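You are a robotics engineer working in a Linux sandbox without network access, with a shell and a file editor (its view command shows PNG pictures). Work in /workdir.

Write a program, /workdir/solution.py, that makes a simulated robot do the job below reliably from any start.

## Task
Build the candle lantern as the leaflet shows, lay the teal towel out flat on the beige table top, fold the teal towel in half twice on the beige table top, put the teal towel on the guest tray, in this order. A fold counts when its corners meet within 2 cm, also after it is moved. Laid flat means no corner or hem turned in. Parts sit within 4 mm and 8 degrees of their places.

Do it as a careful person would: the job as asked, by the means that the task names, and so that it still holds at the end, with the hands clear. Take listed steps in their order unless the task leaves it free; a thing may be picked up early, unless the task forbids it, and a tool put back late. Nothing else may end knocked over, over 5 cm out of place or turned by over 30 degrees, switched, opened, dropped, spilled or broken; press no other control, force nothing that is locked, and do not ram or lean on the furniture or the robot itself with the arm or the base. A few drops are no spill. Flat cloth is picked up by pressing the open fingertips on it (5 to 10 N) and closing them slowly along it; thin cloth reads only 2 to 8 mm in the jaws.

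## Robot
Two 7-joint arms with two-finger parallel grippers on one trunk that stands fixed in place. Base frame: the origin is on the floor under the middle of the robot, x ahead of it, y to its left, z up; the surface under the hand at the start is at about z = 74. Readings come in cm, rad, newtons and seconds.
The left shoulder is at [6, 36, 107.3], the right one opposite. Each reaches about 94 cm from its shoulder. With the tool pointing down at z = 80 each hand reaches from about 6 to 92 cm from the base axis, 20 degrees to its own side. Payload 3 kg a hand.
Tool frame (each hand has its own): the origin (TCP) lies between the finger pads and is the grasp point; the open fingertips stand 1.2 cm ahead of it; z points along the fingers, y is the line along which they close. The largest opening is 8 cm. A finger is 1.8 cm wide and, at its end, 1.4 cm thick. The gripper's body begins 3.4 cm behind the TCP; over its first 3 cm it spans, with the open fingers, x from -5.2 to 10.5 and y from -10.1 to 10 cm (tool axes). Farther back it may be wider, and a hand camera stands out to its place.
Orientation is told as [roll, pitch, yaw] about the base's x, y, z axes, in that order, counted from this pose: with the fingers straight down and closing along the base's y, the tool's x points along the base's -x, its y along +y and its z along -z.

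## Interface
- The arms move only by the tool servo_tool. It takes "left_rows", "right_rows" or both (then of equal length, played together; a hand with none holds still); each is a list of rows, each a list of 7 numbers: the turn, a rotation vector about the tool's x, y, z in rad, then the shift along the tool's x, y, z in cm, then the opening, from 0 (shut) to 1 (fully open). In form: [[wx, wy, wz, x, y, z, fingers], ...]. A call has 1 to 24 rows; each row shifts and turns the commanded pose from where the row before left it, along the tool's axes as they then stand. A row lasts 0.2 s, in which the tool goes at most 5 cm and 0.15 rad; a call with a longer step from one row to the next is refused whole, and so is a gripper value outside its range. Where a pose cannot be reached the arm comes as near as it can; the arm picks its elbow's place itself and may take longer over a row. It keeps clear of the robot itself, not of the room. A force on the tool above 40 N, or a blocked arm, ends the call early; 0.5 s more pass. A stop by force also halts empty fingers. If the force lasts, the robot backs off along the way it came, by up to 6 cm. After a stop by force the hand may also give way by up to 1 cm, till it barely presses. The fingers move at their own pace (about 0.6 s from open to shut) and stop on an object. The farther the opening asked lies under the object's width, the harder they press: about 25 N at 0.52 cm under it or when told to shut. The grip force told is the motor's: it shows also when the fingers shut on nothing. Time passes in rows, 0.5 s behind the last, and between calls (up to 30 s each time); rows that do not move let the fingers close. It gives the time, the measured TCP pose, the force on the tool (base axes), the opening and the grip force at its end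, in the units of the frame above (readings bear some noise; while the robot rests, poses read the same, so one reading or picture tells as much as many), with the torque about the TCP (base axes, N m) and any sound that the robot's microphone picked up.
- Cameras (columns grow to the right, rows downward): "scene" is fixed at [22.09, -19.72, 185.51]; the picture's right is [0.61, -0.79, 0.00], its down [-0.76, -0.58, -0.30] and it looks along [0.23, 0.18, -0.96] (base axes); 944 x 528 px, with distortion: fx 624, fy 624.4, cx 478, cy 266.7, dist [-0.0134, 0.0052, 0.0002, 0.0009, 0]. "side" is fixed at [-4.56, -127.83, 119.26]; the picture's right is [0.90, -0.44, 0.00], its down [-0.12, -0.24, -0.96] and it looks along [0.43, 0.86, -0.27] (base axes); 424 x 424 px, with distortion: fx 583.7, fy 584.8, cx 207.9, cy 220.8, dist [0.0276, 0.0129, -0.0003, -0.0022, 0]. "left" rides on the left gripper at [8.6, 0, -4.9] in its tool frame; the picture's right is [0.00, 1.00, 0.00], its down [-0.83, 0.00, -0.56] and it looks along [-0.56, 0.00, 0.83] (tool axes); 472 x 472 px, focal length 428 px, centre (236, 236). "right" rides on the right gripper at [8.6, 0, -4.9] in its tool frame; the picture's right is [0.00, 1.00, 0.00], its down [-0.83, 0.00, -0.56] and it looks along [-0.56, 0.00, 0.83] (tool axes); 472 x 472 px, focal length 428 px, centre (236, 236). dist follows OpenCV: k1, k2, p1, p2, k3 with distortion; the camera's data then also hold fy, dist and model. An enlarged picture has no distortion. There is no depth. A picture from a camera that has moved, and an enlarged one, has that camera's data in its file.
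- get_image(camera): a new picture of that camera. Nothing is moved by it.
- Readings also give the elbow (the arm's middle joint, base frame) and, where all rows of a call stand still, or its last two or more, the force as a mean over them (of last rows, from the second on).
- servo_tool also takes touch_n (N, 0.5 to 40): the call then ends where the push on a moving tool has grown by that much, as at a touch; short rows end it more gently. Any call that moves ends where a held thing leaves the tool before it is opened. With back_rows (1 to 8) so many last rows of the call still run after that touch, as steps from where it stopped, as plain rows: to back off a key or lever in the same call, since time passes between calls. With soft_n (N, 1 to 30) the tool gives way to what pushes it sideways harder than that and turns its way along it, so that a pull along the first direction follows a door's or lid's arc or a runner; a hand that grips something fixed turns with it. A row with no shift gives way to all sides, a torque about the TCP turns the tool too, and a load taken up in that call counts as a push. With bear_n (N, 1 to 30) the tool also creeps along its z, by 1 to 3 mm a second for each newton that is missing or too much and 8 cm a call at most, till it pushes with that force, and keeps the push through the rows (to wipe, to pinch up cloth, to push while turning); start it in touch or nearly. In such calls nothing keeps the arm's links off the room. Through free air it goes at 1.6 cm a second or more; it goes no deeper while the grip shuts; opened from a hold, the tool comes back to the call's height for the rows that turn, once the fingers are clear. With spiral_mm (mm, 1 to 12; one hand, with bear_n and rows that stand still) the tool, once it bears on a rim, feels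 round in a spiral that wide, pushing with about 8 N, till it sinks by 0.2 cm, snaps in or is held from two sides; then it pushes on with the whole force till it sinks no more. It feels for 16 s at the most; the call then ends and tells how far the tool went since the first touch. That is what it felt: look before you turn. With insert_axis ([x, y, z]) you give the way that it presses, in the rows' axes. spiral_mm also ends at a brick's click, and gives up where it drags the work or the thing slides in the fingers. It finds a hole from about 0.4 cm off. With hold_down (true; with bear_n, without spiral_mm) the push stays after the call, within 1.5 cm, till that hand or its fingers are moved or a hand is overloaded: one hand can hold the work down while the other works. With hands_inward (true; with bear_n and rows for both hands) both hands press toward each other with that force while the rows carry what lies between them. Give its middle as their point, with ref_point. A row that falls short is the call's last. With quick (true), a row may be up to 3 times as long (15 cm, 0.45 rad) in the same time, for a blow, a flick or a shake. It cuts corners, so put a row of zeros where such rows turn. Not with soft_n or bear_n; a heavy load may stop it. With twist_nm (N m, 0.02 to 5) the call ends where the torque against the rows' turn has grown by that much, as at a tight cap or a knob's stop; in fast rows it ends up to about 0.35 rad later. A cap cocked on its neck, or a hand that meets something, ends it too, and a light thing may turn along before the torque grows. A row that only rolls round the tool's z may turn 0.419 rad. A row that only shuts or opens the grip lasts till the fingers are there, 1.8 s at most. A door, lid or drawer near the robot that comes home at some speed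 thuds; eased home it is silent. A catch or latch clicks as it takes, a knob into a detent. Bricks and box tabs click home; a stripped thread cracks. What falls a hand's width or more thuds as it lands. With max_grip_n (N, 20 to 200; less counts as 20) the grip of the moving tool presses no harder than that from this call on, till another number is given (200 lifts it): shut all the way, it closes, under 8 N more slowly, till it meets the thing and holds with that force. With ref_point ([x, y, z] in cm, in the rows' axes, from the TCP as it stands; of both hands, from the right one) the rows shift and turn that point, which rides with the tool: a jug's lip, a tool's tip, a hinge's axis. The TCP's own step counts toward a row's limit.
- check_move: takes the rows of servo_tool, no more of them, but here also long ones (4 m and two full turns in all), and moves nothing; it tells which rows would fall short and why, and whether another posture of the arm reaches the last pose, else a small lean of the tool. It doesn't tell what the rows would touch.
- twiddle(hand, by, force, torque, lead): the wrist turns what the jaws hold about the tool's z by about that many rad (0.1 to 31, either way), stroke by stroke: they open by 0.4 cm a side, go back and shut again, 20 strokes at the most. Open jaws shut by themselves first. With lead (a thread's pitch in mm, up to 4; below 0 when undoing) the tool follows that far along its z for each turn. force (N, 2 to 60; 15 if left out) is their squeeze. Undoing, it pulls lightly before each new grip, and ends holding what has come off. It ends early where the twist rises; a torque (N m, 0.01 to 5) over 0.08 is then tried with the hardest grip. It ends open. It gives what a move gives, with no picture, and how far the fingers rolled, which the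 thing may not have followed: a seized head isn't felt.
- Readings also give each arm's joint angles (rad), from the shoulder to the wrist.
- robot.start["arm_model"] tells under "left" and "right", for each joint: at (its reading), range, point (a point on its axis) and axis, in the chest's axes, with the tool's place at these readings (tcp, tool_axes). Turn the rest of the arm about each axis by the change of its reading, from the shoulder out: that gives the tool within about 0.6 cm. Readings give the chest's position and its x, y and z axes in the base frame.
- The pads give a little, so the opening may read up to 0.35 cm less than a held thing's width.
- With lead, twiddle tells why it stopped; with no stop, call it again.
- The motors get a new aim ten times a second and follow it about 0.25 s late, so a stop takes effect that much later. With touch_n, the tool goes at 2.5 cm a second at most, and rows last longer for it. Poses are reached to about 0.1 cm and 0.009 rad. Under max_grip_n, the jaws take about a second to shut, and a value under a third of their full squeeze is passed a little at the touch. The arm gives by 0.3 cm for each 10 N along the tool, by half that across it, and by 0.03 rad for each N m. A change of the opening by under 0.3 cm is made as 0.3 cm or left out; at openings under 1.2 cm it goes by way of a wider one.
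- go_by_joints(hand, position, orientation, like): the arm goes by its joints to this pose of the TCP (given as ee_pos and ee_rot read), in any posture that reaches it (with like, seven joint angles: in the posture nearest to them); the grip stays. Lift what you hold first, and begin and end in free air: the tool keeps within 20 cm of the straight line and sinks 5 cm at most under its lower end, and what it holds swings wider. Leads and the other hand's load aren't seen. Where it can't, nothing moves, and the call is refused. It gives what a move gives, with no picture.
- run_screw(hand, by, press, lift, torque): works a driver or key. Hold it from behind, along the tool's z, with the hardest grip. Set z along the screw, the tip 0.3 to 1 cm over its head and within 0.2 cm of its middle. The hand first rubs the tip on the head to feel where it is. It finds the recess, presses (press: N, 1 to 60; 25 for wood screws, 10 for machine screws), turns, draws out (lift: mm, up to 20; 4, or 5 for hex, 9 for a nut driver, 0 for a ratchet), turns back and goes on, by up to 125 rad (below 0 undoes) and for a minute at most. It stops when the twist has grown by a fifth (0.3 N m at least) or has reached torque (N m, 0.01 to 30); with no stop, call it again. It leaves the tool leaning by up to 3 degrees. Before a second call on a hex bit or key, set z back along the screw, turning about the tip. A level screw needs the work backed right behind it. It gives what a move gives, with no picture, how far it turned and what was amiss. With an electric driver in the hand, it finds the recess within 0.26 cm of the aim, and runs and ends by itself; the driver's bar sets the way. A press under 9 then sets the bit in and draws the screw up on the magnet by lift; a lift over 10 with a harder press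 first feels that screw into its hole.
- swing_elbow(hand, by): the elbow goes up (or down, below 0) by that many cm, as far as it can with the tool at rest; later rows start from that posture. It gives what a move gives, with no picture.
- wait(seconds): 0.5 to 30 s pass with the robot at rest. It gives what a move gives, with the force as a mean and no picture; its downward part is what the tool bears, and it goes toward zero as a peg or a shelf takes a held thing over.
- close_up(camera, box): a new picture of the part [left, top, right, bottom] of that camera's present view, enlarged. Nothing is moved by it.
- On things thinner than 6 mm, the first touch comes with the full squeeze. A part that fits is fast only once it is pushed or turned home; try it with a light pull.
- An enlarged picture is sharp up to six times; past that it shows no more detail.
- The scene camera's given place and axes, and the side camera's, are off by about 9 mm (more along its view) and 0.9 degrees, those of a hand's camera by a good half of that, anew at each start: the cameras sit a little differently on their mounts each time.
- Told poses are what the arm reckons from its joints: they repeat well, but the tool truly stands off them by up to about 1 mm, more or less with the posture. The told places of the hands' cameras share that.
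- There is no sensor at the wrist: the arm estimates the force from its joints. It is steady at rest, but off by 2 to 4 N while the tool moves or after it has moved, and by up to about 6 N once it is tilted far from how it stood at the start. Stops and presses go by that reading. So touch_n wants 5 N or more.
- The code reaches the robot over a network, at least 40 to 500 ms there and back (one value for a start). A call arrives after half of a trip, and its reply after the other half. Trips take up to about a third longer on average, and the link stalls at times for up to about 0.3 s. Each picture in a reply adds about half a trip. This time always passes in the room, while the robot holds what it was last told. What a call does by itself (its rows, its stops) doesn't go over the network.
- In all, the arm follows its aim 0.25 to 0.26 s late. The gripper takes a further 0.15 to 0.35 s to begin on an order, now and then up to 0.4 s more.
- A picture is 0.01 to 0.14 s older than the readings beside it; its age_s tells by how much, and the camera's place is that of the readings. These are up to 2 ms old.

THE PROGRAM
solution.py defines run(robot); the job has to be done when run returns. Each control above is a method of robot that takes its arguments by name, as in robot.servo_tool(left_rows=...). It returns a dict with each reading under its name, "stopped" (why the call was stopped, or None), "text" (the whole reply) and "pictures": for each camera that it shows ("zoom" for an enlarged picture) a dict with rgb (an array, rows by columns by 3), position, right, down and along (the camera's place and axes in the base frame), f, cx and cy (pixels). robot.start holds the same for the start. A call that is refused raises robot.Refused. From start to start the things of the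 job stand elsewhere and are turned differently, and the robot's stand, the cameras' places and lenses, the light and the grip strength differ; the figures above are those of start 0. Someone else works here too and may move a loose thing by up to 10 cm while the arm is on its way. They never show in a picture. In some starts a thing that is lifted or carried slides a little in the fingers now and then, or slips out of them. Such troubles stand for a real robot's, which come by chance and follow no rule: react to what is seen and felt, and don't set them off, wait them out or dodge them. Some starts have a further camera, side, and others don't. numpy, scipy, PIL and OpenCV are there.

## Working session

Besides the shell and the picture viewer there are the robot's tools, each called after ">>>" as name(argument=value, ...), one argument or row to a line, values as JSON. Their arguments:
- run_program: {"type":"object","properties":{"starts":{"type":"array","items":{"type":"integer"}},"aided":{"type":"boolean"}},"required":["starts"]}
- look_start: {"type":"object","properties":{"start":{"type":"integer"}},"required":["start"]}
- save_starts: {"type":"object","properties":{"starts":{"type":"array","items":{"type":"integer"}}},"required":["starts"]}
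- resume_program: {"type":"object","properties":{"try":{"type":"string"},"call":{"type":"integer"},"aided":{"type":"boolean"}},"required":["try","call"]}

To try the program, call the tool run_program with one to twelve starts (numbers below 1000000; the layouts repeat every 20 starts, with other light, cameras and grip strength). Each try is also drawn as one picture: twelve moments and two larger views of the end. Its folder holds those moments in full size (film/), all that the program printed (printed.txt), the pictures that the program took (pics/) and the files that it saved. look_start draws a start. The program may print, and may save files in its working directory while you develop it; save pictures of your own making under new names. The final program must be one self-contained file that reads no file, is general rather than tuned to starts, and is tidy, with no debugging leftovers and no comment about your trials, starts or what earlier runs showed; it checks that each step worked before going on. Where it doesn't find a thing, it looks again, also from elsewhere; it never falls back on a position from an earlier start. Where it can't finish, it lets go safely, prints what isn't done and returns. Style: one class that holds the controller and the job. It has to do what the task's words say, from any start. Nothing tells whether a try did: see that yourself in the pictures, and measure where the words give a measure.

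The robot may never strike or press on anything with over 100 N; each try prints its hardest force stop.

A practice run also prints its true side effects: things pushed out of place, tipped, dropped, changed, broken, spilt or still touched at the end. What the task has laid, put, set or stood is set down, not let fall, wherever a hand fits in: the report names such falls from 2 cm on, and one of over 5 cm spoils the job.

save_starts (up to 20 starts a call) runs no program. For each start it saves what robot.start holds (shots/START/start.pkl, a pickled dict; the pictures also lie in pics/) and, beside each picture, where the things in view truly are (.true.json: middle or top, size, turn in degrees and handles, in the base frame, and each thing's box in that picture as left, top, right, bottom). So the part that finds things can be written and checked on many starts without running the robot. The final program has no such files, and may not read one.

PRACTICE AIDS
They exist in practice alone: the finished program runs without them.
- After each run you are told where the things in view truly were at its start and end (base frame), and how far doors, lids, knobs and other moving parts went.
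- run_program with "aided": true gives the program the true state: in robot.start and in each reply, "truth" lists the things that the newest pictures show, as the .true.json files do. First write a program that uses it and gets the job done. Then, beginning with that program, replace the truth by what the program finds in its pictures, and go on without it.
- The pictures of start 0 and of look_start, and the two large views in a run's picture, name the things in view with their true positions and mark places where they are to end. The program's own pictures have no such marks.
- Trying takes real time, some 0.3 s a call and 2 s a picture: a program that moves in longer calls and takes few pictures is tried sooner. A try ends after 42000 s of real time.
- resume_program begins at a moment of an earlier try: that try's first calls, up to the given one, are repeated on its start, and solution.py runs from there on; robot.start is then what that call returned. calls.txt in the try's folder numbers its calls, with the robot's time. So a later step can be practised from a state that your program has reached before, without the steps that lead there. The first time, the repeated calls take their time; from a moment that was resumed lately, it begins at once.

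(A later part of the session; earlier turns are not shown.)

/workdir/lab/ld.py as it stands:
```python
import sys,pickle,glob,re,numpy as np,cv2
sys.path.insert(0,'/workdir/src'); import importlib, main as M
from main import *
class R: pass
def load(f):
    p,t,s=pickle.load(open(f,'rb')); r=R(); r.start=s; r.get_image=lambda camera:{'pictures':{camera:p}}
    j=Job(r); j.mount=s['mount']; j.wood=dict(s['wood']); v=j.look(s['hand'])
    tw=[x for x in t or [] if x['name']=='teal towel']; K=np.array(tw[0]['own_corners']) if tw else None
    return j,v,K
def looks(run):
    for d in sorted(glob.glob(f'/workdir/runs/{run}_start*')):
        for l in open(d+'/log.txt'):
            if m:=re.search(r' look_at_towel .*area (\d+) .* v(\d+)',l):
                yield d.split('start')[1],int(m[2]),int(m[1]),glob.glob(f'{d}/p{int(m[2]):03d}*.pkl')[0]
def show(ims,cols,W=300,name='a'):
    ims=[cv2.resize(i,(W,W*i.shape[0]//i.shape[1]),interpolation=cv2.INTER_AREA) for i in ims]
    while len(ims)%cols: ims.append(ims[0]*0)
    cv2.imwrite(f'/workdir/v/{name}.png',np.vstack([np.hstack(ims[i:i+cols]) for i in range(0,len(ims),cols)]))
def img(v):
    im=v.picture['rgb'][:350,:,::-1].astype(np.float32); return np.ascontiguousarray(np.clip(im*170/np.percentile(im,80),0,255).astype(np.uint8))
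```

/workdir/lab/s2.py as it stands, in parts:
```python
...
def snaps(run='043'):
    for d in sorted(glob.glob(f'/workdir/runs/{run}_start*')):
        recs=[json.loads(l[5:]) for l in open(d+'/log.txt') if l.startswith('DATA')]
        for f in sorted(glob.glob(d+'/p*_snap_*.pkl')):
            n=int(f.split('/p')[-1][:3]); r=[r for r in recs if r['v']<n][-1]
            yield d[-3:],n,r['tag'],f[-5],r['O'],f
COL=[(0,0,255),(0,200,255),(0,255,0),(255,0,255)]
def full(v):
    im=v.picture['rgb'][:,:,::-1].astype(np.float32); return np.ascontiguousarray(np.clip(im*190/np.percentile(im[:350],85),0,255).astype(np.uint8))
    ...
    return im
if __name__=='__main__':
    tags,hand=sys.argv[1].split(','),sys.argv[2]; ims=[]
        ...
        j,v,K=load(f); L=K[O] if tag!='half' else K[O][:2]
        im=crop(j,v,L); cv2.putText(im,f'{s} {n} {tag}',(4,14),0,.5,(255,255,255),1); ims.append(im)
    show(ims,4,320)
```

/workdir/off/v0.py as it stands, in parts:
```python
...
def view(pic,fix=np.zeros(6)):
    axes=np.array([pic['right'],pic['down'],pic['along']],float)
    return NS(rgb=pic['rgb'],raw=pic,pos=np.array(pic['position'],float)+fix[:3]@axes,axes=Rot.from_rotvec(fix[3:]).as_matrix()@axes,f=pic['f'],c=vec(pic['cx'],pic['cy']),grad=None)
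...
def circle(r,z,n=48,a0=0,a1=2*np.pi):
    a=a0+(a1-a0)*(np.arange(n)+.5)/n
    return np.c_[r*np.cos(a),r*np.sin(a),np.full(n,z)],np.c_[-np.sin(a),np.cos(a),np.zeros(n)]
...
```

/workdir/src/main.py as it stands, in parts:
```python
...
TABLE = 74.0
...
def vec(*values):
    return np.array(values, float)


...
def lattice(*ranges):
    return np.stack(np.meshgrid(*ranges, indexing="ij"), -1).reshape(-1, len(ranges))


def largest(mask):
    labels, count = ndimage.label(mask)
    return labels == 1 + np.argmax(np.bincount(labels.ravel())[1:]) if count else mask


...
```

```bash
cd /workdir/lab && python3 s2.py packet,tug r 0 16 && cd .. && python3 tools/tg.py 043 | head -120
```

```text
57
102 t367 psi-0.15 near0.59 far-0.09 end5.67 extra0.33 ease0.6 roll0
    half n [-0.7  0.5] f [-0.5  1.1] z [ 0.3  1.3  0.8  0.3]
    pack [-0.7  0.5 -0.7  0.5  1.6 -0.1] z3.3 D2.4 L1 moved [ 0.5  0.2] top 3.3
     tug [-0.4  0.2  1.0 -0.3  4.2  0.3] z5.6 D4.6 | pulled [-0.4  0.2  2.1 -0.5  5.6 -0.2] z5.1 D6.0 | drop0.1 b10 m3.3 i2.5 h1.8 d[-2.4  0.6] g0.8 z0.96 L1[-2.8  0.1]
     tug [ 1.3 -0.3  2.3 -0.6  2.8 -0.3] z6.6 D2.8 | pulled [ 1.8 -0.4  3.2 -0.6  3.6 -0.1] z6.3 D3.6 | drop0.5 b7 m3.3 i2.5 h3.0 d[-3.4 -0.3] g0.96 z0.98 L1[-2.6 -0.1]
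     tug [-0.4 -0.1 -1.3 -0.5 -0.6 -0.3] z3.5 D1.4 | pulled [ 1.2  0.4  3.5  0.7  4.0  0.3] z6.2 D4.0 | drop0 b7 m3.8 i2.5 h1.8 d[-3.6  0.0] g0.92 z1.0 L1[-1.9 -1.0]
    tray [-0.8 -0.4 -1.3  0.5  0.6  0.4] z2.6 D1.9 [ 52.5 -32.2   0.9]
103 t428 psi-0.13 near0.66 far-0.07 end5.25 extra1.04 ease0.6 roll0.15
    half n [-0.6  0.6] f [-0.6  0.7] z [ 0.7  1.6  1.0  0.3]
    pack [-0.5  0.6 -0.9 -0.0  0.8 -0.7] z2.4 D1.8 L1 moved [ 0.4  0.1] top 2.7
     tug [-0.7  0.4 -0.1  0.4  1.6  0.3] z2.9 D2.3 | pulled [-0.6  0.5  2.7  0.4  4.1  0.6] z3.6 D4.7 | drop-0.3 b7 m3.8 i2.5 h3.0 d[-1.1  1.0] g0.68 z1.16 L1[-1.2  0.3]
     tug [-0.9  0.6 -0.1  1.0  1.6  0.6] z3.2 D2.5 | pulled [-0.7  0.5  1.6  0.4  3.4  0.5] z3.7 D4.1 | drop-0.15 b7 m3.3 i3.5 h1.8 d[-2.4 -0.1] g0.83 z1.01 L1[-2.5 -0.7]
     tug [-1.5  0.4 -1.6  1.0 -0.8  0.8] z1.5 D1.9 | pulled [-1.6  0.4  0.7  1.2  2.3  0.6] z4.1 D3.9 | drop-0.3 b7 m3.3 i3.5 h1.8 d[-1.9 -0.1] g0.83 z1.05 L1[-0.4 -0.2]
     tug [-1.0  0.2 -1.2  1.0 -0.2 -0.0] z0.6 D1.6 | pulled [-1.0  0.4  0.3  1.7  3.1 -0.2] z1.3 D4.1 | drop0 b7 m3.8 i2.5 h3.0 d[ 0.9 -0.4] g0.44 z1.07 L1[ 0.2  0.3]
    tray [-0.4  0.5 -0.2  1.6  1.9  0.7] z2.8 D2.3 [ 67.3 -38.3   1.0]
103 t841 psi-0.18 near0.7 far-0.15 end5.74 extra1.09 ease1.2 roll0.15
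    half n [-0.2  0.6] f [-0.4  1.2] z [ 0.3  1.5  1.1  0.3]
    pack [-0.3  0.6 -0.5 -0.0  1.8 -0.9] z3.1 D2.6 L1 moved [ 0.6  0.1] top 3.8
     tug [-0.4  0.6  1.4  0.7  4.2 -0.2] z5.6 D4.7 | pulled [-0.3  0.6  2.3  0.9  5.1 -0.7] z5.4 D5.6 | drop0.1 b7 m3.3 i2.5 h1.8 d[-2.1  1.1] g0.78 z1.12 L1[-2.7  0.1]
     tug [ 2.2  0.6 -2.5  0.8 -1.4  0.3] z3.9 D4.7 | pulled [ 4.0 -0.1  1.7 -0.9  4.5 -0.5] z6.9 D4.5 | drop0.5 b7 m3.3 i3.5 h1.8 d[-3.9  0.8] g1.12 z0.8 L1[-1.0 -0.1]
     tug [-0.2  0.4 -4.1  0.9 -2.4  0.2] z1.8 D4.2 | pulled [ 1.2  0.6 -3.5  1.2  0.5 -0.9] z2.2 D4.8 | drop0.1 b7 m3.3 i3.5 h1.8 d[ 1.5  0.2] g0.47 z0.97 L1[ 1.4  0.0]
     tug [ 0.1  0.4 -3.0  0.8 -0.9  0.2] z1.7 D3.1 | pulled [ 2.3  0.9 -2.1  1.0  4.6 -1.5] z3.7 D7.2 | drop0 b10 m3.3 i3.5 h1.8 d[ 2.5  0.2] g0.31 z0.72 L1[-0.2  0.8]
104 t506 psi-0.13 near0.64 far-0.08 end5.83 extra0.49 ease1.2 roll0
    half n [-1.0  0.2] f [-0.7  0.8] z [ 0.3  0.7  0.8  0.3]
    pack [-0.9  0.2  8.4  0.9  9.5 -0.7] z6.7 D10.4 L1 moved [ 0.4  0.2] top 10.1
105 t579 psi-0.16 near0.66 far-0.15 end5.42 extra0.53 ease1.2 roll0.15
    half n [-0.7 -0.0] f [ 1.1  3.0] z [ 0.3  1.0  1.2  0.2]
    pack [-0.6  0.1 -0.9  0.9  1.9 -0.4] z3.8 D3.1 L1 moved [ 0.5  0.3] top 4.2
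     tug [-0.3  0.1  0.9  0.6  2.1  0.3] z4.3 D2.4 | pulled [-0.3  0.1  1.5  0.7  2.6 -0.4] z3.1 D3.0 | drop-0.15 b7 m3.3 i3.5 h1.8 d[-2.2  0.8] g0.83 z1.09 L1[-2.1 -0.1]
     tug [-0.4 -0.0  0.5  0.7  1.8  0.5] z4.6 D2.2 | pulled [-0.3  0.1  2.2 -0.5  4.2  0.1] z5.5 D4.5 | drop-0.15 b10 m3.8 i2.5 h1.8 d[-2.4 -0.1] g0.8 z0.85 L1[-1.0 -0.0]
     tug [-0.5 -0.0 -1.3  0.6 -0.2  0.1] z4.5 D1.5 | pulled [-0.4 -0.0  0.7 -0.4  3.4 -0.0] z5.3 D3.8 | drop-0.3 b10 m3.3 i2.5 h3.0 d[-2.6 -0.3] g0.83 z0.88 L1[-0.5 -0.0]
    tray [-0.2  0.0 -1.6  1.7  0.3  1.2] z3.2 D2.3 [ 66.7 -33.6   0.9]
105 t1096 psi-0.19 near0.69 far-0.02 end5.6 extra0.91 ease1.2 roll0.15
    half n [-1.1 -0.2] f [-1.3  0.7] z [ 0.3  1.5  0.8  0.3]
    pack [-1.1 -0.1  0.5  0.7  2.9 -0.9] z3.0 D4.1 L1 moved [ 0.4  0.2] top 3.5
     tug [-0.6 -0.8  0.5  0.3  2.7 -0.8] z4.4 D3.3 | pulled [-0.7 -0.7 -0.7 -0.9  2.6 -2.2] z5.6 D3.6 | drop0.5 b7 m3.8 i3.5 h1.8 d[-2.5  1.4] g1.09 z1.01 L1[-1.0  1.6]
106 t356 psi-0.16 near0.65 far-0.12 end5.89 extra0.62 ease0.6 roll0.15
    half n [-0.7  0.4] f [ 0.7  2.7] z [ 0.3  1.4  1.4  0.2]
    pack [-0.9  0.3 -0.9  0.3  1.6 -0.5] z3.6 D2.7 L1 moved [ 0.9  0.3] top 4.0
     tug [-0.5  0.2 -0.5  0.3  0.6  0.1] z3.9 D1.1 | pulled [-0.5  0.2  0.7  0.2  1.6 -0.4] z3.0 D2.2 | drop-0.3 b7 m3.8 i3.5 h3.0 d[-2.4  1.0] g0.83 z1.14 L1[-0.7  0.2]
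     tug [-0.6  0.1  0.1 -0.4  1.1  0.4] z4.2 D1.7 | pulled [-0.5  0.1  2.2 -0.5  3.7  0.2] z5.3 D4.2 | drop0.1 b10 m3.8 i2.5 h1.8 d[-0.9  0.0] g0.8 z0.62 L1[-0.7 -0.0]
     tug [-0.6 -0.0 -0.4 -0.6  0.5  0.2] z4.3 D1.2 | pulled [-0.5 -0.0  3.1 -1.0  3.6  0.1] z5.4 D4.1 | drop-0.3 b7 m3.3 i2.5 h1.8 d[-1.4 -0.6] g0.74 z0.93 L1[-0.8 -0.4]
    tray [-0.3  0.2 -0.8  1.4  1.0  1.1] z3.1 D1.8 [ 67.5 -32.4   0.9]
106 t777 psi-0.19 near0.58 far-0.16 end6.04 extra0.91 ease0.6 roll0
    half n [-4.3 -4.3] f [-4.7  2.1] z [ 1.1  0.0  0.6  0.4]
107 t446 psi-0.17 near0.59 far-0.16 end6.07 extra0.64 ease1.2 roll0
    half n [-0.5  0.7] f [-0.5  1.7] z [ 0.3  1.3  1.3  0.3]
    pack [-0.4  0.7 -0.2  0.4  2.4 -1.3] z2.9 D3.4 L1 moved [ 0.8  0.4] top 4.1
     tug [-0.5  0.5 -0.1  0.3  1.5 -0.1] z3.1 D2.1 | pulled [-0.5  0.5  0.1  0.3  4.2 -1.0] z4.8 D4.9 | drop0 b7 m3.3 i2.5 h1.8 d[-2.6  1.8] g0.3 z1.15 L1[-1.8  0.6]
     tug [-0.4  0.4  1.9  0.3  2.2 -0.4] z4.6 D2.7 | pulled [-0.4  0.4  3.1  0.4  4.0 -1.2] z5.1 D4.6 | drop0 b10 m3.3 i2.5 h1.8 d[-1.8  0.4] g0.55 z0.94 L1[-2.1  0.1]
     tug [-0.5  0.4 -0.3 -0.3  1.0 -0.0] z3.7 D1.6 | pulled [-0.4  0.4  2.4 -0.3  4.4 -1.9] z6.1 D5.3 | drop0.1 b7 m3.3 i3.5 h3.0 d[-3.0  0.8] g0.69 z1.04 L1[-2.3  0.5]
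    tray [-0.2  0.7  0.2  1.0  1.7  0.8] z3.0 D1.9 [ 62.2 -32.9   0.9]
107 t874 psi-0.18 near0.68 far-0.13 end5.05 extra0.64 ease1.2 roll0.15
    half n [-0.5  0.3] f [-0.7  1.2] z [ 0.4  0.8  0.9  0.3]
    pack [-0.6  0.2 -0.8  0.8  0.9 -0.5] z2.4 D2.1 L1 moved [ 0.6  0.2] top 3.0
     tug [-0.7  0.2 -0.9  0.7  0.1  0.4] z2.2 D1.1 | pulled [-0.7  0.3 -0.7  0.7  2.3  0.3] z3.7 D3.0 | drop-0.15 b10 m3.3 i2.5 h3.0 d[-1.6  1.2] g0.31 z0.75 L1[ 0.1  0.0]
     tug [-0.8  0.3  0.8 -0.5  0.8  0.0] z4.7 D1.8 | pulled [-0.8  0.3  1.2 -0.5  1.9  0.2] z4.6 D2.7 | drop0.1 b7 m3.8 i2.5 h1.8 d[-0.8 -0.5] g0.72 z0.99 L1[-0.6 -0.3]
110 t537 psi-0.12 near0.58 far-0.07 end5.11 extra0.44 ease0.6 roll0
    half n [-0.3  0.8] f [-0.2  1.4] z [ 0.3  1.3  0.9  0.4]
    pack [-0.3  0.9 -0.8  0.6  0.9 -0.7] z2.8 D2.1 L1 moved [ 0.7  0.3] top 4.0
     tug [-0.3  0.7 -0.9  0.7  0.5  0.7] z3.1 D1.4 | pulled [-0.3  0.7 -0.8  0.6  3.2  0.6] z4.0 D4.0 | drop-0.3 b10 m3.3 i2.5 h3.0 d[-1.1  1.3] g0.32 z1.04 L1[-0.3 -0.1]
     tug [-0.3  0.7 -0.6  0.6  0.1  0.3] z2.9 D0.8 | pulled [-0.3  0.8 -0.5  0.7  3.5 -0.0] z5.3 D4.1 | drop-0.15 b7 m3.8 i2.5 h3.0 d[-0.8 -0.3] g0.4 z1.02 L1[-0.4  0.1]
    tray [-0.2  0.6 -0.2  0.7  1.5  0.7] z3.1 D1.7 [ 62.3 -41.3   0.9]
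113 t553 psi-0.18 near0.7 far-0.12 end5.34 extra0.89 ease1.2 roll0
    half n [-2.0 -0.4] f [-2.3  2.2] z [ 0.4  1.0  0.7  0.3]
    pack [-2.1 -0.2  0.7  1.6  0.9 -0.8] z2.5 D3.4 L1 moved [ 0.7  0.0] top 3.3
     tug [-2.0 -0.3  0.4  2.3  0.3  0.5] z2.4 D3.5 | pulled [-2.0 -0.4  0.5  2.2  2.4  0.1] z3.6 D4.4 | drop0 b10 m3.3 i2.5 h3.0 d[-1.5  1.8] g0.51 z0.69 L1[ 0.1  0.5]
     tug [-2.2 -0.4  0.7  2.7  0.5  1.1] z2.1 D4.2 | pulled [-2.1 -0.5  1.3  2.8  2.5  0.9] z3.7 D4.8 | drop-0.15 b7 m3.3 i3.5 h1.8 d[-1.0  0.4] g0.68 z0.88 L1[-0.5 -0.0]
     tug [-2.1 -0.6 -0.7  1.8 -0.7  0.2] z2.5 D2.7 | pulled [-2.1 -0.6 -0.2  1.4  3.8  0.5] z4.5 D6.0 | drop-0.15 b7 m3.3 i3.5 h3.0 d[-1.3 -0.7] g0.61 z0.87 L1[-0.6 -0.1]
     tug [-2.0 -0.6 -0.8  1.6 -0.2  0.3] z3.0 D2.5 | pulled [-2.1 -0.6 -0.3 -0.7  4.4 -0.4] z5.1 D6.5 | drop-0.15 b10 m3.8 i3.5 h1.8 d[ 0.8  0.3] g0.65 z0.55 L1[ 0.4  0.3]
114 t380 psi-0.14 near0.7 far-0.11 end5.44 extra0.94 ease0.6 roll0.15
    half n [-0.3 -0.2] f [-0.5  0.9] z [ 0.3  1.5  0.9  0.3]
    pack [-0.4 -0.2 -0.6 -0.6  1.6 -0.9] z3.1 D2.2 L1 moved [ 0.5  0.2] top 3.1
     tug [-0.5 -0.2  0.9 -1.1  3.4 -0.5] z5.3 D3.9 | pulled [-0.6 -0.2  1.7 -1.0  5.5 -1.8] z5.5 D6.3 | drop0.1 b7 m3.3 i3.5 h1.8 d[-2.4  0.8] g0.7 z0.99 L1[-2.8 -0.1]
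     tug [ 2.1 -0.5  0.8 -1.1  2.0 -1.0] z5.6 D2.2 | pulled [ 3.4 -0.2  4.3 -0.9  5.4 -1.1] z6.2 D5.5 | drop0.5 b10 m3.3 i2.5 h3.0 d[-2.6  0.1] g1.01 z0.75 L1[-1.8  0.4]
     tug [ 1.0 -0.7 -0.9 -1.2 -1.1 -1.4] z2.6 D2.2 | pulled [ 3.1 -1.1  2.3 -1.8  6.0 -2.0] z6.6 D6.4 | drop0.1 b10 m3.8 i3.5 h3.0 d[-2.8  0.6] g0.89 z0.82 L1[-1.3  0.6]
     tug [-0.2 -0.4 -2.9 -0.7 -0.7 -0.2] z2.6 D3.0 | pulled [-0.3 -0.4 -2.9 -0.5  1.3 -1.3] z2.5 D4.3 | drop-0.15 b10 m3.3 i2.5 h1.8 d[ 1.5  1.4] g0.44 z0.56 L1[ 1.5  0.5]
114 t768 psi-0.13 near0.7 far-0.17 end5.14 extra0.5 ease0.6 roll0.15
    half n [-0.5  0.2] f [-0.7  1.2] z [ 0.3  1.9  0.9  0.3]
    pack [-0.6  0.3 -1.1 -0.4  0.6 -1.3] z2.9 D2.0 L1 moved [ 0.5  0.2] top 3.5
     tug [-0.7  0.3 -1.1 -0.4  0.4  0.0] z2.7 D1.6 | pulled [-0.7  0.2 -1.1 -0.5  2.1 -1.1] z3.6 D3.3 | drop-0.3 b7 m3.8 i3.5 h3.0 d[-0.8  1.4] g0.46 z1.02 L1[-0.6  0.2]
     tug [-0.8 -0.0 -0.8 -0.6  0.2 -0.4] z2.8 D1.1 | pulled [-0.6 -0.0 -0.3 -0.6  3.2 -1.1] z4.2 D4.0 | drop0 b10 m3.3 i2.5 h1.8 d[-1.2 -0.1] g0.34 z0.74 L1[-1.4  0.3]
    tray [-0.4 -0.1 -0.6 -0.7  0.5 -0.2] z3.3 D1.2 [ 72.1 -41.6   0.9]
115 t645 psi-0.17 near0.71 far-0.01 end5.37 extra0.65 ease0.6 roll0
    half n [-2.4 -0.7] f [-2.3  2.4] z [ 0.3  0.9  0.3  0.7]
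    pack [-2.1 -0.5  0.4  1.5  1.0 -1.4] z2.1 D3.2 L1 moved [ 0.8  0.1] top 3.7
     tug [-2.2 -0.4  0.2  3.4  0.1  0.8] z2.1 D4.5 | pulled [-2.0 -0.5  0.7  3.2  2.2  0.6] z3.6 D4.5 | drop0.1 b7 m3.3 i3.5 h3.0 d[-1.5  2.4] g0.61 z0.98 L1[ 0.4  0.2]
     tug [-2.2 -0.5 -0.3  3.2 -0.1  0.9] z2.8 D4.1 | pulled [-2.2 -0.5 -0.1  1.5  2.9  1.3] z4.1 D5.4 | drop0.1 b7 m3.3 i2.5 h3.0 d[-0.4 -0.0] g0.7 z0.98 L1[-0.4 -0.0]
     tug [-2.2 -0.5 -1.1  2.1 -0.7 -0.5] z2.0 D2.8 | pulled [-2.1 -0.5 -0.9  1.1  1.3 -0.4] z3.9 D3.4 | drop0 b7 m3.8 i3.5 h3.0 d[-0.2 -0.8] g1.18 z0.98 L1[ 0.4  0.1]
     tug [-2.2 -0.4 -0.3  2.2  0.6  0.4] z3.9 D3.2 | pulled [-2.1 -0.4  0.4  2.2  2.6 -0.1] z4.5 D4.7 | drop-0.15 b7 m3.8 i2.5 h1.8 d[ 0.9  1.6] g1.25 z0.9 L1[ 0.6  0.8]
119 t747 psi-0.14 near0.66 far-0.05 end5.82 extra0.62 ease1.2 roll0.15
    half n [-2.2 -2.9] f [-0.8  2.6] z [ 0.3  1.3  0.9  0.3]
    pack [-2.1 -2.7  1.7  1.1  1.7  0.3] z3.5 D5.3 L1 moved [ 0.7  0.3] top 3.6
     tug [-2.0 -2.7 -0.2 -0.5  0.7 -0.2] z4.7 D3.7 | pulled [-2.2 -2.4  1.5 -0.2  2.6  0.0] z4.7 D5.4 | drop0.1 b10 m3.8 i2.5 h3.0 d[-2.4 -1.1] g0.77 z0.56 L1[-0.2 -0.3]
     tug [-1.9 -2.6 -0.4 -0.8 -0.8 -0.8] z3.7 D3.2 | pulled [-2.0 -2.5  2.1 -1.1  3.0 -0.0] z4.7 D5.6 | drop0.1 b10 m3.3 i2.5 h3.0 d[-1.0 -0.4] g0.76 z0.7 L1[ 0.0  0.0]
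     tug [-1.8 -3.0 -0.7 -0.9 -0.4 -0.6] z3.1 D3.5 | pulled [-1.8 -3.0 -0.6 -0.9  4.1 -0.7] z4.4 D6.4 | drop-0.3 b7 m3.3 i2.5 h3.0 d[ 0.9  0.4] g0.5 z1.19 L1[-0.4  0.1]
     tug [-1.6 -2.7 -0.9 -0.5 -0.4 -0.2] z3.5 D3.1 | pulled [-1.6 -3.0  1.8 -1.5  3.8 -1.5] z5.4 D5.7 | drop0 b10 m3.3 i3.5 h3.0 d[ 0.5  0.1] g0.56 z0.68 L1[ 0.3 -0.3]
```

View /workdir/v/a.png

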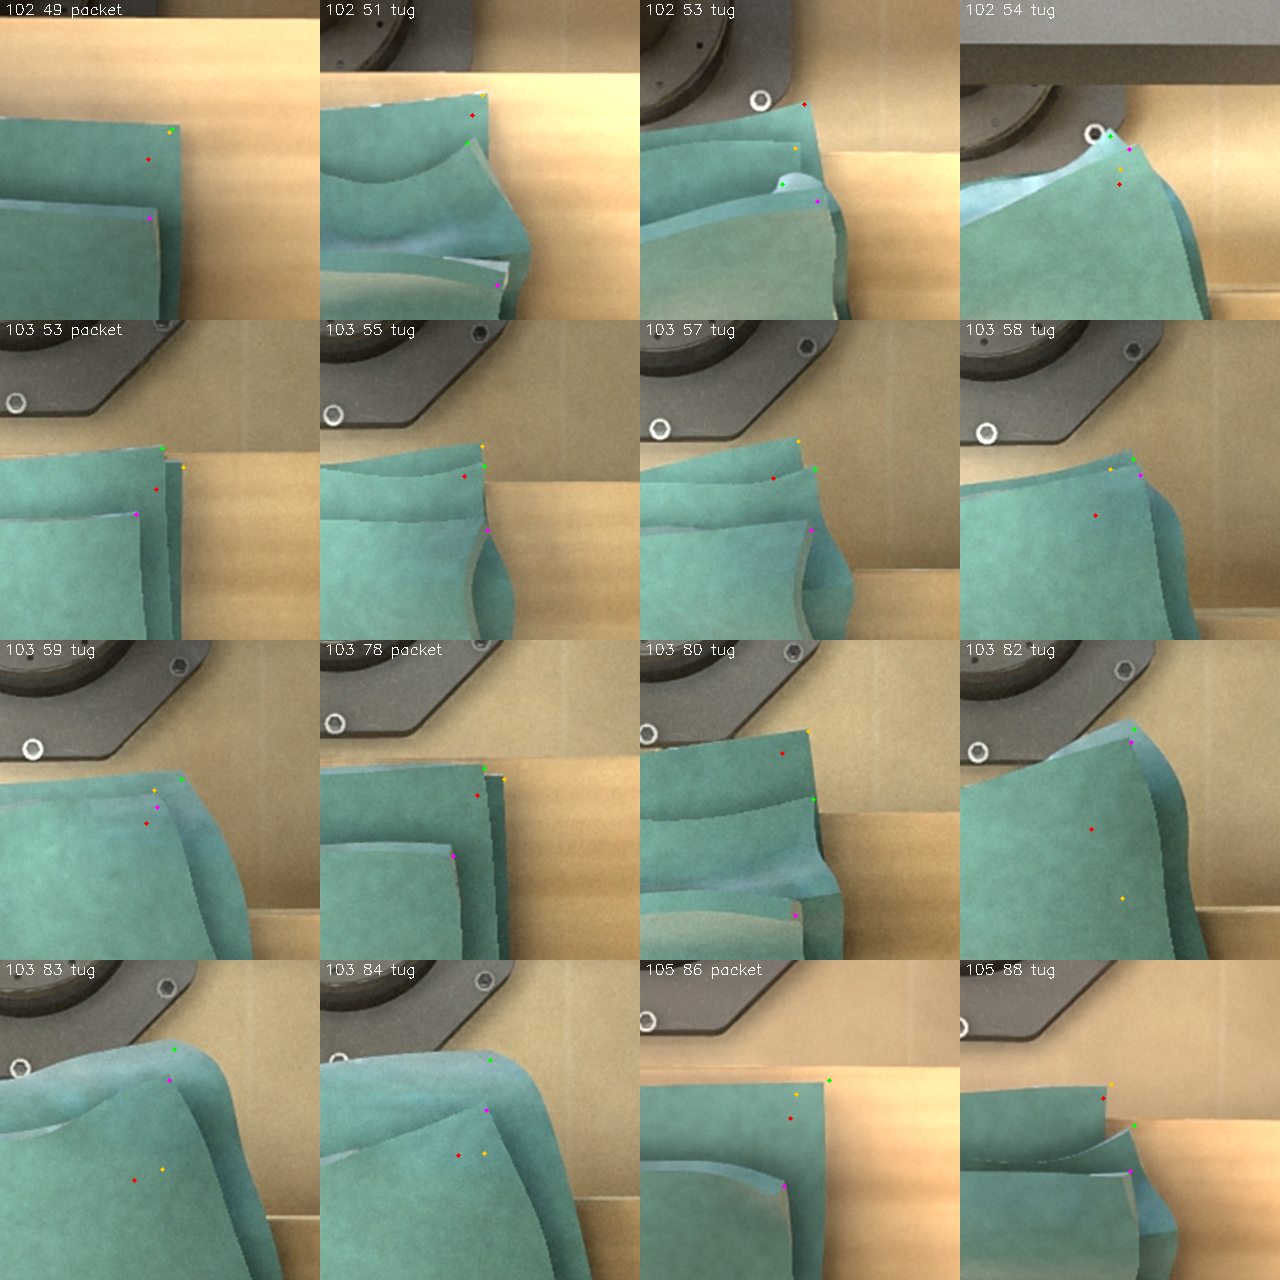

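```bash
cd /workdir/lab && cat > c1.py <<'EOF'
from s2 import *
def corner_map(j,view,tip,inward,side,height,P):
    step=0.05; ticks=np.arange(-3,9,step)
    ground=tip+lattice(ticks,ticks)@np.array([inward,side])
    pixels=j.pixels(view,np.c_[ground,np.full(len(ground),TABLE+height)]).reshape(len(ticks),-1,2)
    rgb=np.log(view.picture['rgb'].astype(np.float32)+20)
    patch=cv2.remap(rgb,pixels,None,cv2.INTER_LINEAR,borderMode=cv2.BORDER_REPLICATE)
    runs=[];E=[]
    for image in (patch,patch.transpose(1,0,2)):
        g=ndimage.gaussian_filter(image,(P['s'],P['a'],0),order=(1,0,0))
        g=g-ndimage.median_filter(g,(15,1,1))
        e=np.linalg.norm(g,axis=2); e=e/np.median(e[100:,100:]); e=np.clip((e-P['lo'])/(P['hi']-P['lo']),0,1); E.append(e)
        best=np.zeros(e.shape)
        for k in range(len(ticks)-3,-1,-1):
            prev=np.maximum(best[:,k+1],ndimage.maximum_filter1d(best[:,k+2],3)*(1-P['r'])*P['pen'])
            best[:,k]=(1-P['r'])*prev+P['r']*e[:,k]
        runs.append(best)
    C=np.sqrt(runs[0]*runs[1].T)
    return patch,E,C,ticks
def corners(C,ticks,P):
    C=ndimage.gaussian_filter(C,1.5); pk=(C==ndimage.maximum_filter(C,P['nms']))&(C>P['thr']); pk[170:]=0; pk[:,170:]=0
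    ij=np.argwhere(pk); return ticks[ij],C[pk]
P0=dict(s=1.3,a=3,lo=1.5,hi=4,r=.025,pen=.99,nms=13,thr=.5)
def cases(run='043'):
    for s,n,tag,h,O,f in snaps(run):
        if h!='r' or tag=='half': continue
        j,v,K=load(f); L=K[O]
        yield s,n,tag,j,v,L
if __name__=='__main__':
    ims=[]
    for s,n,tag,j,v,L in list(cases())[int(sys.argv[1]):int(sys.argv[2])]:
        u,sd=(vec(1,0),vec(0,-1)) if tag!='tray' else (vec(0,-1),vec(-1,0))
        tip=L[1:3,:2].mean(0); h=2+(tag=='tray')*.6
        patch,E,C,t=corner_map(j,v,tip,u,sd,h,P0); q,sc=corners(C,t,P0)
        im=np.exp(patch)[:,:,::-1]-20; im=np.ascontiguousarray(np.clip(im*200/np.percentile(im,90),0,255).astype(np.uint8))
        e=np.ascontiguousarray((np.dstack([E[0],E[1].T,C])*255).astype(np.uint8))
        T=(L[:,:2]-tip)@np.c_[u,sd]
        for p,k in zip(T,COL): cv2.circle(im,tuple(int((x+3)*20) for x in p[::-1]),2,k,-1)
        for p,c in zip(q,sc):
            cv2.circle(im,tuple(int((x+3)*20) for x in p[::-1]),4,(255,255,255),1); cv2.putText(e,f'{c*100:.0f}',tuple(int((x+3)*20) for x in p[::-1]),0,.35,(255,255,255),1)
        cv2.putText(im,f'{s} {n} {tag}',(4,14),0,.5,(0,0,0),1); ims+=[im,e]
    show(ims,6,240)
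EOF
python3 c1.py 0 18
```

```text
(no output)
```

View /workdir/v/a.png

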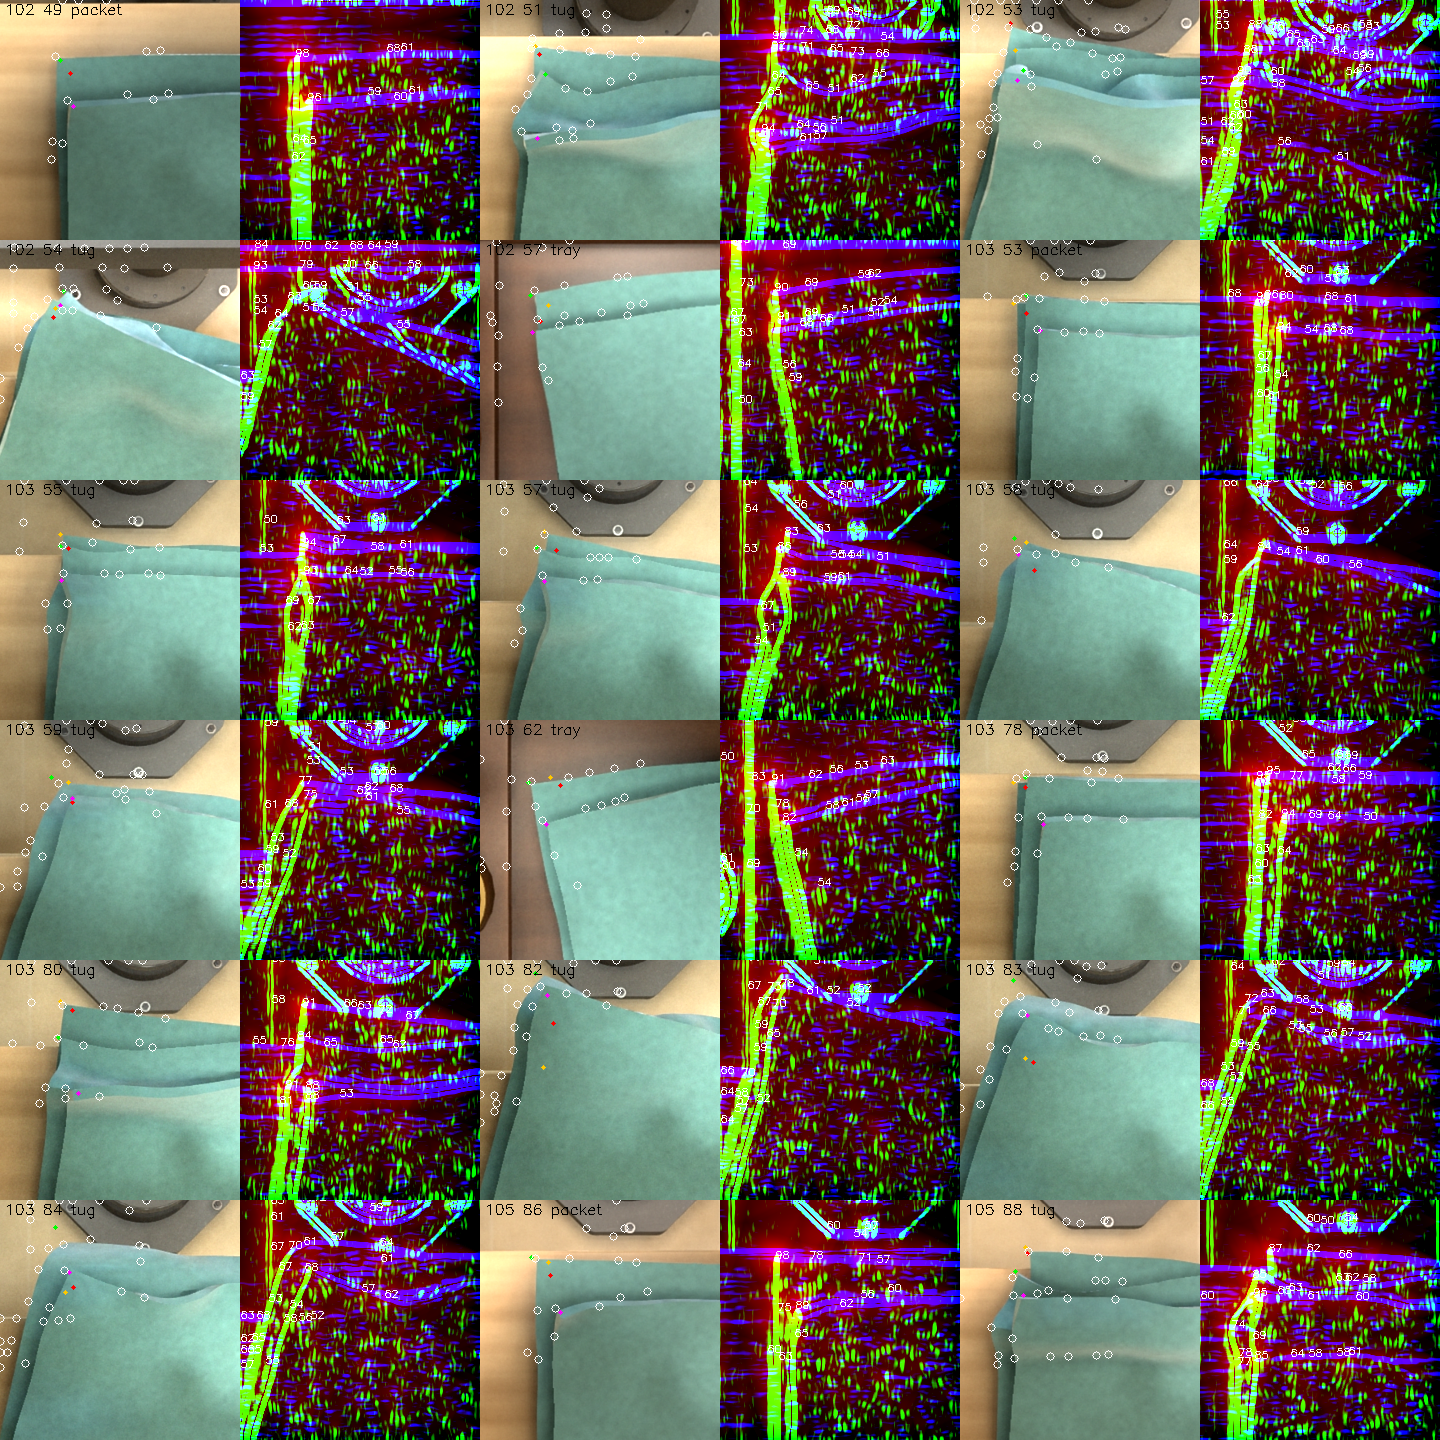

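```bash
cd /workdir/lab && cat > c2.py <<'EOF'
from s2 import *
from c1 import cases
def corners(j,view,tip,ways,height,P):
    ticks=np.arange(-3,9,0.05)
    ground=tip+lattice(ticks,ticks)@ways
    pixels=j.pixels(view,np.c_[ground,np.full(len(ground),TABLE+height)]).reshape(len(ticks),-1,2)
    rgb=np.log(view.picture['rgb'].astype(np.float32)+20)
    patch=cv2.remap(rgb,pixels,None,cv2.INTER_LINEAR,borderMode=cv2.BORDER_REPLICATE)
    red,blue,_=cv2.split(cv2.remap(view.tint,pixels,None,cv2.INTER_LINEAR))
    cloth=ndimage.binary_dilation(largest(ndimage.binary_opening((red+blue/2<-.15)&(red<-.2),iterations=2)),iterations=P['dil'])
    runs=[]
    for image in (patch,patch.transpose(1,0,2)):
        g=ndimage.gaussian_filter(image,(P['s'],P['a'],0),order=(1,0,0))
        if P['hp']: g=g-ndimage.gaussian_filter1d(g,P['hp'],0)*P['k']
        e=np.linalg.norm(g,axis=2); e=e/np.median(e[130:,130:]); e=np.clip((e-P['lo'])/(P['hi']-P['lo']),0,1)
        best=np.zeros(e.shape)
        for k in range(len(ticks)-3,-1,-1):
            prev=np.maximum(best[:,k+1],ndimage.maximum_filter1d(best[:,k+2],3)*P['pen'])
            best[:,k]=(1-P['r'])*prev+P['r']*e[:,k]
        runs.append(best)
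    C=ndimage.gaussian_filter(np.minimum(runs[0],runs[1].T)*cloth,1.0)
    pk=(C==ndimage.maximum_filter(C,P['nms']))&(C>P['thr']); pk[170:]=0; pk[:,170:]=0
    return ticks[np.argwhere(pk)],C[pk],patch,C
P0=dict(s=1.3,a=3,lo=1.5,hi=4,r=.025,pen=.98,nms=11,thr=.55,hp=3,k=1,dil=6)
def frame(tag): return np.array([(1,0),(0,-1)]) if tag!='tray' else np.array([(0,-1),(-1,0)])
def ev(CS,P,pr=False):
    out=[]
    for s,n,tag,j,v,L in CS:
        ways=frame(tag); tip=L[1:3,:2].mean(0); q,sc,_,_=corners(j,v,tip,ways,2+(tag=='tray')*.6,P)
        T=(L[:,:2]-tip)@ways.T; D=max(np.linalg.norm(a-b) for a in T for b in T)
        if not len(q): q=np.zeros((1,2))+9; sc=[0]
        i=q.sum(1).argmax(); e=q[i]-T[3]; Dm=max(np.linalg.norm(a-b) for a in q for b in q); o=q.min(0)-T.min(0)
        out.append((*e,D,Dm,*o))
        if pr: print(s,n,tag[:4],'err',e.round(1),f'sc {sc[i]:.2f} n{len(q)} D {D:.1f} meas {Dm:.1f} outer',o.round(1),'z',(L[:,2]-74).round(1))
    return np.array(out)
if __name__=='__main__':
    CS=list(cases()); ev(CS,P0,True)
EOF
python3 c2.py
```

```text
102 49 pack err [-0.3 -0.2] sc 0.97 n5 D 2.4 meas 3.1 outer [-0.2 -0.2] z [0.3 1.  1.8 3.3]
102 51 tug err [-0.4 -1. ] sc 0.93 n8 D 4.6 meas 4.7 outer [ 0.  -0.9] z [0.3 1.3 2.7 5.6]
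102 53 tug err [ 2.  -0.4] sc 0.56 n6 D 2.8 meas 4.8 outer [ 0.2 -0.8] z [0.3 0.9 1.4 6.6]
102 54 tug err [ 0.  -0.7] sc 0.73 n1 D 1.4 meas 0.0 outer [ 0.7 -0.4] z [-2.5 -1.1  0.   3.6]
102 57 tray err [-1.5  2.2] sc 0.61 n4 D 1.9 meas 2.1 outer [-0.2  0.3] z [0.9 1.5 2.4 2.6]
103 53 pack err [-0.2 -0.1] sc 0.95 n3 D 1.8 meas 1.6 outer [0.1 0.5] z [0.7 1.4 1.9 2.4]
103 55 tug err [-0.4 -0. ] sc 0.96 n2 D 2.3 meas 1.6 outer [0.3 0.1] z [0.5 1.1 1.6 2.9]
103 57 tug err [ 1.3 -1.3] sc 0.60 n4 D 2.5 meas 3.9 outer [ 0.1 -0.9] z [-0.3  0.6  1.1  3.2]
103 58 tug err [-0.2 -0. ] sc 0.88 n1 D 1.9 meas 0.0 outer [0.6 0.2] z [-2.8 -2.1 -1.3  1.5]
103 59 tug err [ 0.4 -0.3] sc 0.76 n4 D 1.6 meas 0.9 outer [ 0.9 -0.2] z [-3.  -2.4 -2.   0.6]
103 62 tray err [-0.4 -0.2] sc 0.86 n3 D 2.3 meas 1.7 outer [0.2 0.2] z [1.  1.6 2.2 2.8]
103 78 pack err [-0.4 -0.1] sc 0.96 n4 D 2.6 meas 2.3 outer [0.1 0.2] z [0.3 1.2 1.8 3.1]
103 80 tug err [ 1.5 -1.3] sc 0.56 n10 D 4.7 meas 7.1 outer [ 0.1 -0.6] z [0.3 1.2 1.4 5.6]
103 82 tug err [ 4.2 -2.2] sc 0.60 n4 D 4.7 meas 5.0 outer [ 0.6 -1.6] z [-4.3  0.6  0.1  3.9]
103 83 tug err [ 1.6 -1.5] sc 0.55 n4 D 4.2 meas 2.1 outer [ 1.2 -0.8] z [-5.5 -0.4 -2.5  1.8]
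103 84 tug err [ 0.6 -0.7] sc 0.63 n3 D 3.2 meas 1.6 outer [ 1.2 -0.3] z [-5.2 -0.4 -3.1  1.7]
105 86 pack err [-0.3 -0.2] sc 0.93 n4 D 3.1 meas 2.5 outer [0.1 0.4] z [0.3 0.9 1.6 3.8]
105 88 tug err [ 3.2 -0.4] sc 0.84 n7 D 2.4 meas 6.3 outer [ 0.4 -1.2] z [0.3 1.1 2.1 4.3]
105 90 tug err [ 2.9 -0.8] sc 0.87 n8 D 2.2 meas 5.1 outer [ 0.4 -1.4] z [0.3 1.1 1.5 4.5]
105 91 tug err [ 3.1 -0.1] sc 0.66 n9 D 1.5 meas 3.6 outer [ 0.9 -1.1] z [-0.2  0.3  0.7  4.5]
105 94 tray err [-0.4  1.4] sc 0.58 n4 D 2.3 meas 2.2 outer [0.2 0.1] z [0.9 1.4 1.6 3.2]
105 111 pack err [-0.1 -0.2] sc 0.94 n6 D 4.1 meas 3.8 outer [0.4 0.3] z [0.3 1.4 2.  3. ]
105 113 tug err [-0.2 -0.4] sc 0.95 n4 D 3.3 meas 2.9 outer [0.3 0. ] z [0.3 0.9 2.3 4.4]
106 57 pack err [1.3 0.1] sc 0.57 n6 D 2.7 meas 3.8 outer [0.1 0.2] z [0.3 1.1 1.8 3.6]
106 59 tug err [ 3.  -0.1] sc 0.71 n6 D 1.1 meas 4.0 outer [ 0.3 -1. ] z [0.3 1.1 2.3 3.9]
106 61 tug err [ 3.  -0.5] sc 0.83 n8 D 1.7 meas 4.7 outer [ 0.4 -0.5] z [0.3 1.1 1.8 4.2]
106 62 tug err [ 2.9 -0.6] sc 0.89 n5 D 1.2 meas 3.6 outer [ 0.4 -0.6] z [0.3 1.1 2.3 4.3]
106 65 tray err [-0.8  1.2] sc 0.66 n5 D 1.8 meas 2.1 outer [-0.1  0.1] z [0.9 1.5 2.2 3.1]
107 53 pack err [ 0.8 -0.7] sc 0.65 n8 D 3.4 meas 3.6 outer [0.1 0.1] z [0.3 1.2 1.7 2.9]
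107 55 tug err [ 1.8 -0.3] sc 0.55 n3 D 2.1 meas 3.4 outer [0.4 0.1] z [0.3 1.1 1.7 3.1]
107 57 tug err [-0.5 -0.5] sc 0.87 n3 D 2.7 meas 2.0 outer [ 0.4 -0.2] z [0.3 1.1 1.9 4.6]
107 58 tug err [ 1.1 -1.3] sc 0.61 n3 D 1.6 meas 2.5 outer [ 0.2 -0.9] z [0.3 1.  2.9 3.7]
107 61 tray err [-0.1  1.3] sc 0.66 n3 D 1.9 meas 2.1 outer [0.2 0.2] z [0.9 1.5 2.2 3. ]
107 77 pack err [-0.1 -0.2] sc 0.95 n3 D 2.1 meas 1.7 outer [0.3 0. ] z [0.3 0.7 1.6 2.4]
107 79 tug err [-0.2 -0.1] sc 0.93 n2 D 1.1 meas 0.5 outer [0.3 0.1] z [0.3 0.8 1.4 2.2]
107 81 tug err [3.8 0.3] sc 0.61 n5 D 1.8 meas 5.5 outer [ 0.2 -0.2] z [0.3 0.7 1.5 4.7]
110 62 pack err [-0.2 -0.2] sc 0.94 n5 D 2.1 meas 2.4 outer [0.1 0.1] z [0.3 0.8 1.8 2.8]
110 64 tug err [ 0.1 -0.3] sc 0.96 n2 D 1.4 meas 1.4 outer [ 0.2 -0.3] z [0.3 0.9 1.4 3.1]
110 66 tug err [-0.  -0.2] sc 0.98 n2 D 0.8 meas 0.4 outer [0.2 0.2] z [0.3 0.9 1.4 2.9]
110 69 tray err [1.7 0.7] sc 0.56 n6 D 1.7 meas 3.8 outer [-0.2 -0.1] z [0.9 1.5 2.1 3.1]
113 63 pack err [-0.1 -0.1] sc 0.96 n5 D 3.4 meas 4.4 outer [0.1 0.1] z [0.4 0.9 1.1 2.5]
113 65 tug err [-0.1  0.1] sc 0.96 n3 D 3.5 meas 3.1 outer [0.3 0.2] z [0.4 0.9 0.3 2.4]
113 67 tug err [-1.1  1.3] sc 0.68 n4 D 4.2 meas 3.8 outer [0.3 0.3] z [0.4 0.8 0.3 2.1]
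113 68 tug err [-0.  0.] sc 0.95 n3 D 2.7 meas 2.2 outer [0.5 0.2] z [0.3 0.7 0.7 2.5]
113 69 tug err [-0.2  0. ] sc 0.95 n3 D 2.5 meas 2.1 outer [0.3 0.1] z [0.3 0.5 0.8 3. ]
114 52 pack err [-0.2 -0.1] sc 0.96 n2 D 2.2 meas 1.8 outer [0.3 0.5] z [0.3 1.2 1.7 3.1]
114 54 tug err [ 2. -1.] sc 0.56 n7 D 3.9 meas 5.5 outer [ 0.4 -0.7] z [0.3 1.2 2.4 5.3]
114 56 tug err [ 0.7 -1.1] sc 0.55 n3 D 2.2 meas 2.2 outer [ 0.6 -0.1] z [0.1 0.9 0.8 5.6]
114 57 tug err [ 0.6 -0.7] sc 0.73 n2 D 2.2 meas 0.6 outer [0.1 0.7] z [-2.8 -0.4 -1.6  2.6]
114 58 tug err [-0.2 -0.3] sc 0.85 n2 D 3.0 meas 1.1 outer [ 1.  -0.1] z [-3.4 -1.7 -2.1  2.6]
114 73 pack err [-0.  -0.2] sc 0.92 n6 D 2.0 meas 2.0 outer [0.1 0.1] z [0.3 1.6 1.9 2.9]
114 75 tug err [ 0.1 -0.1] sc 0.97 n2 D 1.6 meas 1.3 outer [0.3 0.2] z [0.3 1.3 1.6 2.7]
114 77 tug err [ 0.7 -0.5] sc 0.78 n3 D 1.1 meas 1.4 outer [ 0.4 -0.1] z [0.3 1.1 1.6 2.8]
114 80 tray err [ 0.2 -0.3] sc 0.97 n2 D 1.2 meas 1.1 outer [ 0.3 -0.1] z [0.9 1.7 2.1 3.3]
115 67 pack err [ 0. -0.] sc 0.94 n7 D 3.2 meas 4.2 outer [0.2 0. ] z [0.3 1.1 1.5 2.1]
115 69 tug err [-0.8  0.7] sc 0.71 n5 D 4.5 meas 3.9 outer [0.4 0.4] z [0.3 1.2 0.3 2.1]
115 71 tug err [0.  0.1] sc 0.86 n3 D 4.1 meas 3.6 outer [0.5 0.4] z [0.3 0.8 0.3 2.8]
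115 72 tug err [ 0.  -0.1] sc 0.94 n4 D 2.8 meas 2.5 outer [0.4 0.2] z [0.3 0.8 0.3 2. ]
115 73 tug err [2.6 1. ] sc 0.63 n7 D 3.2 meas 5.1 outer [ 0.6 -0. ] z [0.3 1.  0.4 3.9]
119 76 pack err [1.3 0.3] sc 0.57 n6 D 5.3 meas 6.2 outer [0.  0.3] z [0.3 1.3 1.1 3.5]
119 78 tug err [-1.5  1.8] sc 0.56 n3 D 3.7 meas 3.4 outer [-0.  -0.2] z [0.3 1.3 1.3 4.8]
119 80 tug err [1.3 0.3] sc 0.57 n5 D 3.2 meas 3.2 outer [ 0.1 -0.1] z [0.3 1.  0.8 3.7]
119 81 tug err [1.4 0.3] sc 0.55 n4 D 3.5 meas 4.2 outer [-0.  -0.1] z [0.3 0.7 0.8 3.1]
119 82 tug err [-0.7  6.6] sc 0.56 n5 D 3.1 meas 7.4 outer [-0.1 -0.4] z [0.3 1.1 1.1 3.5]
```

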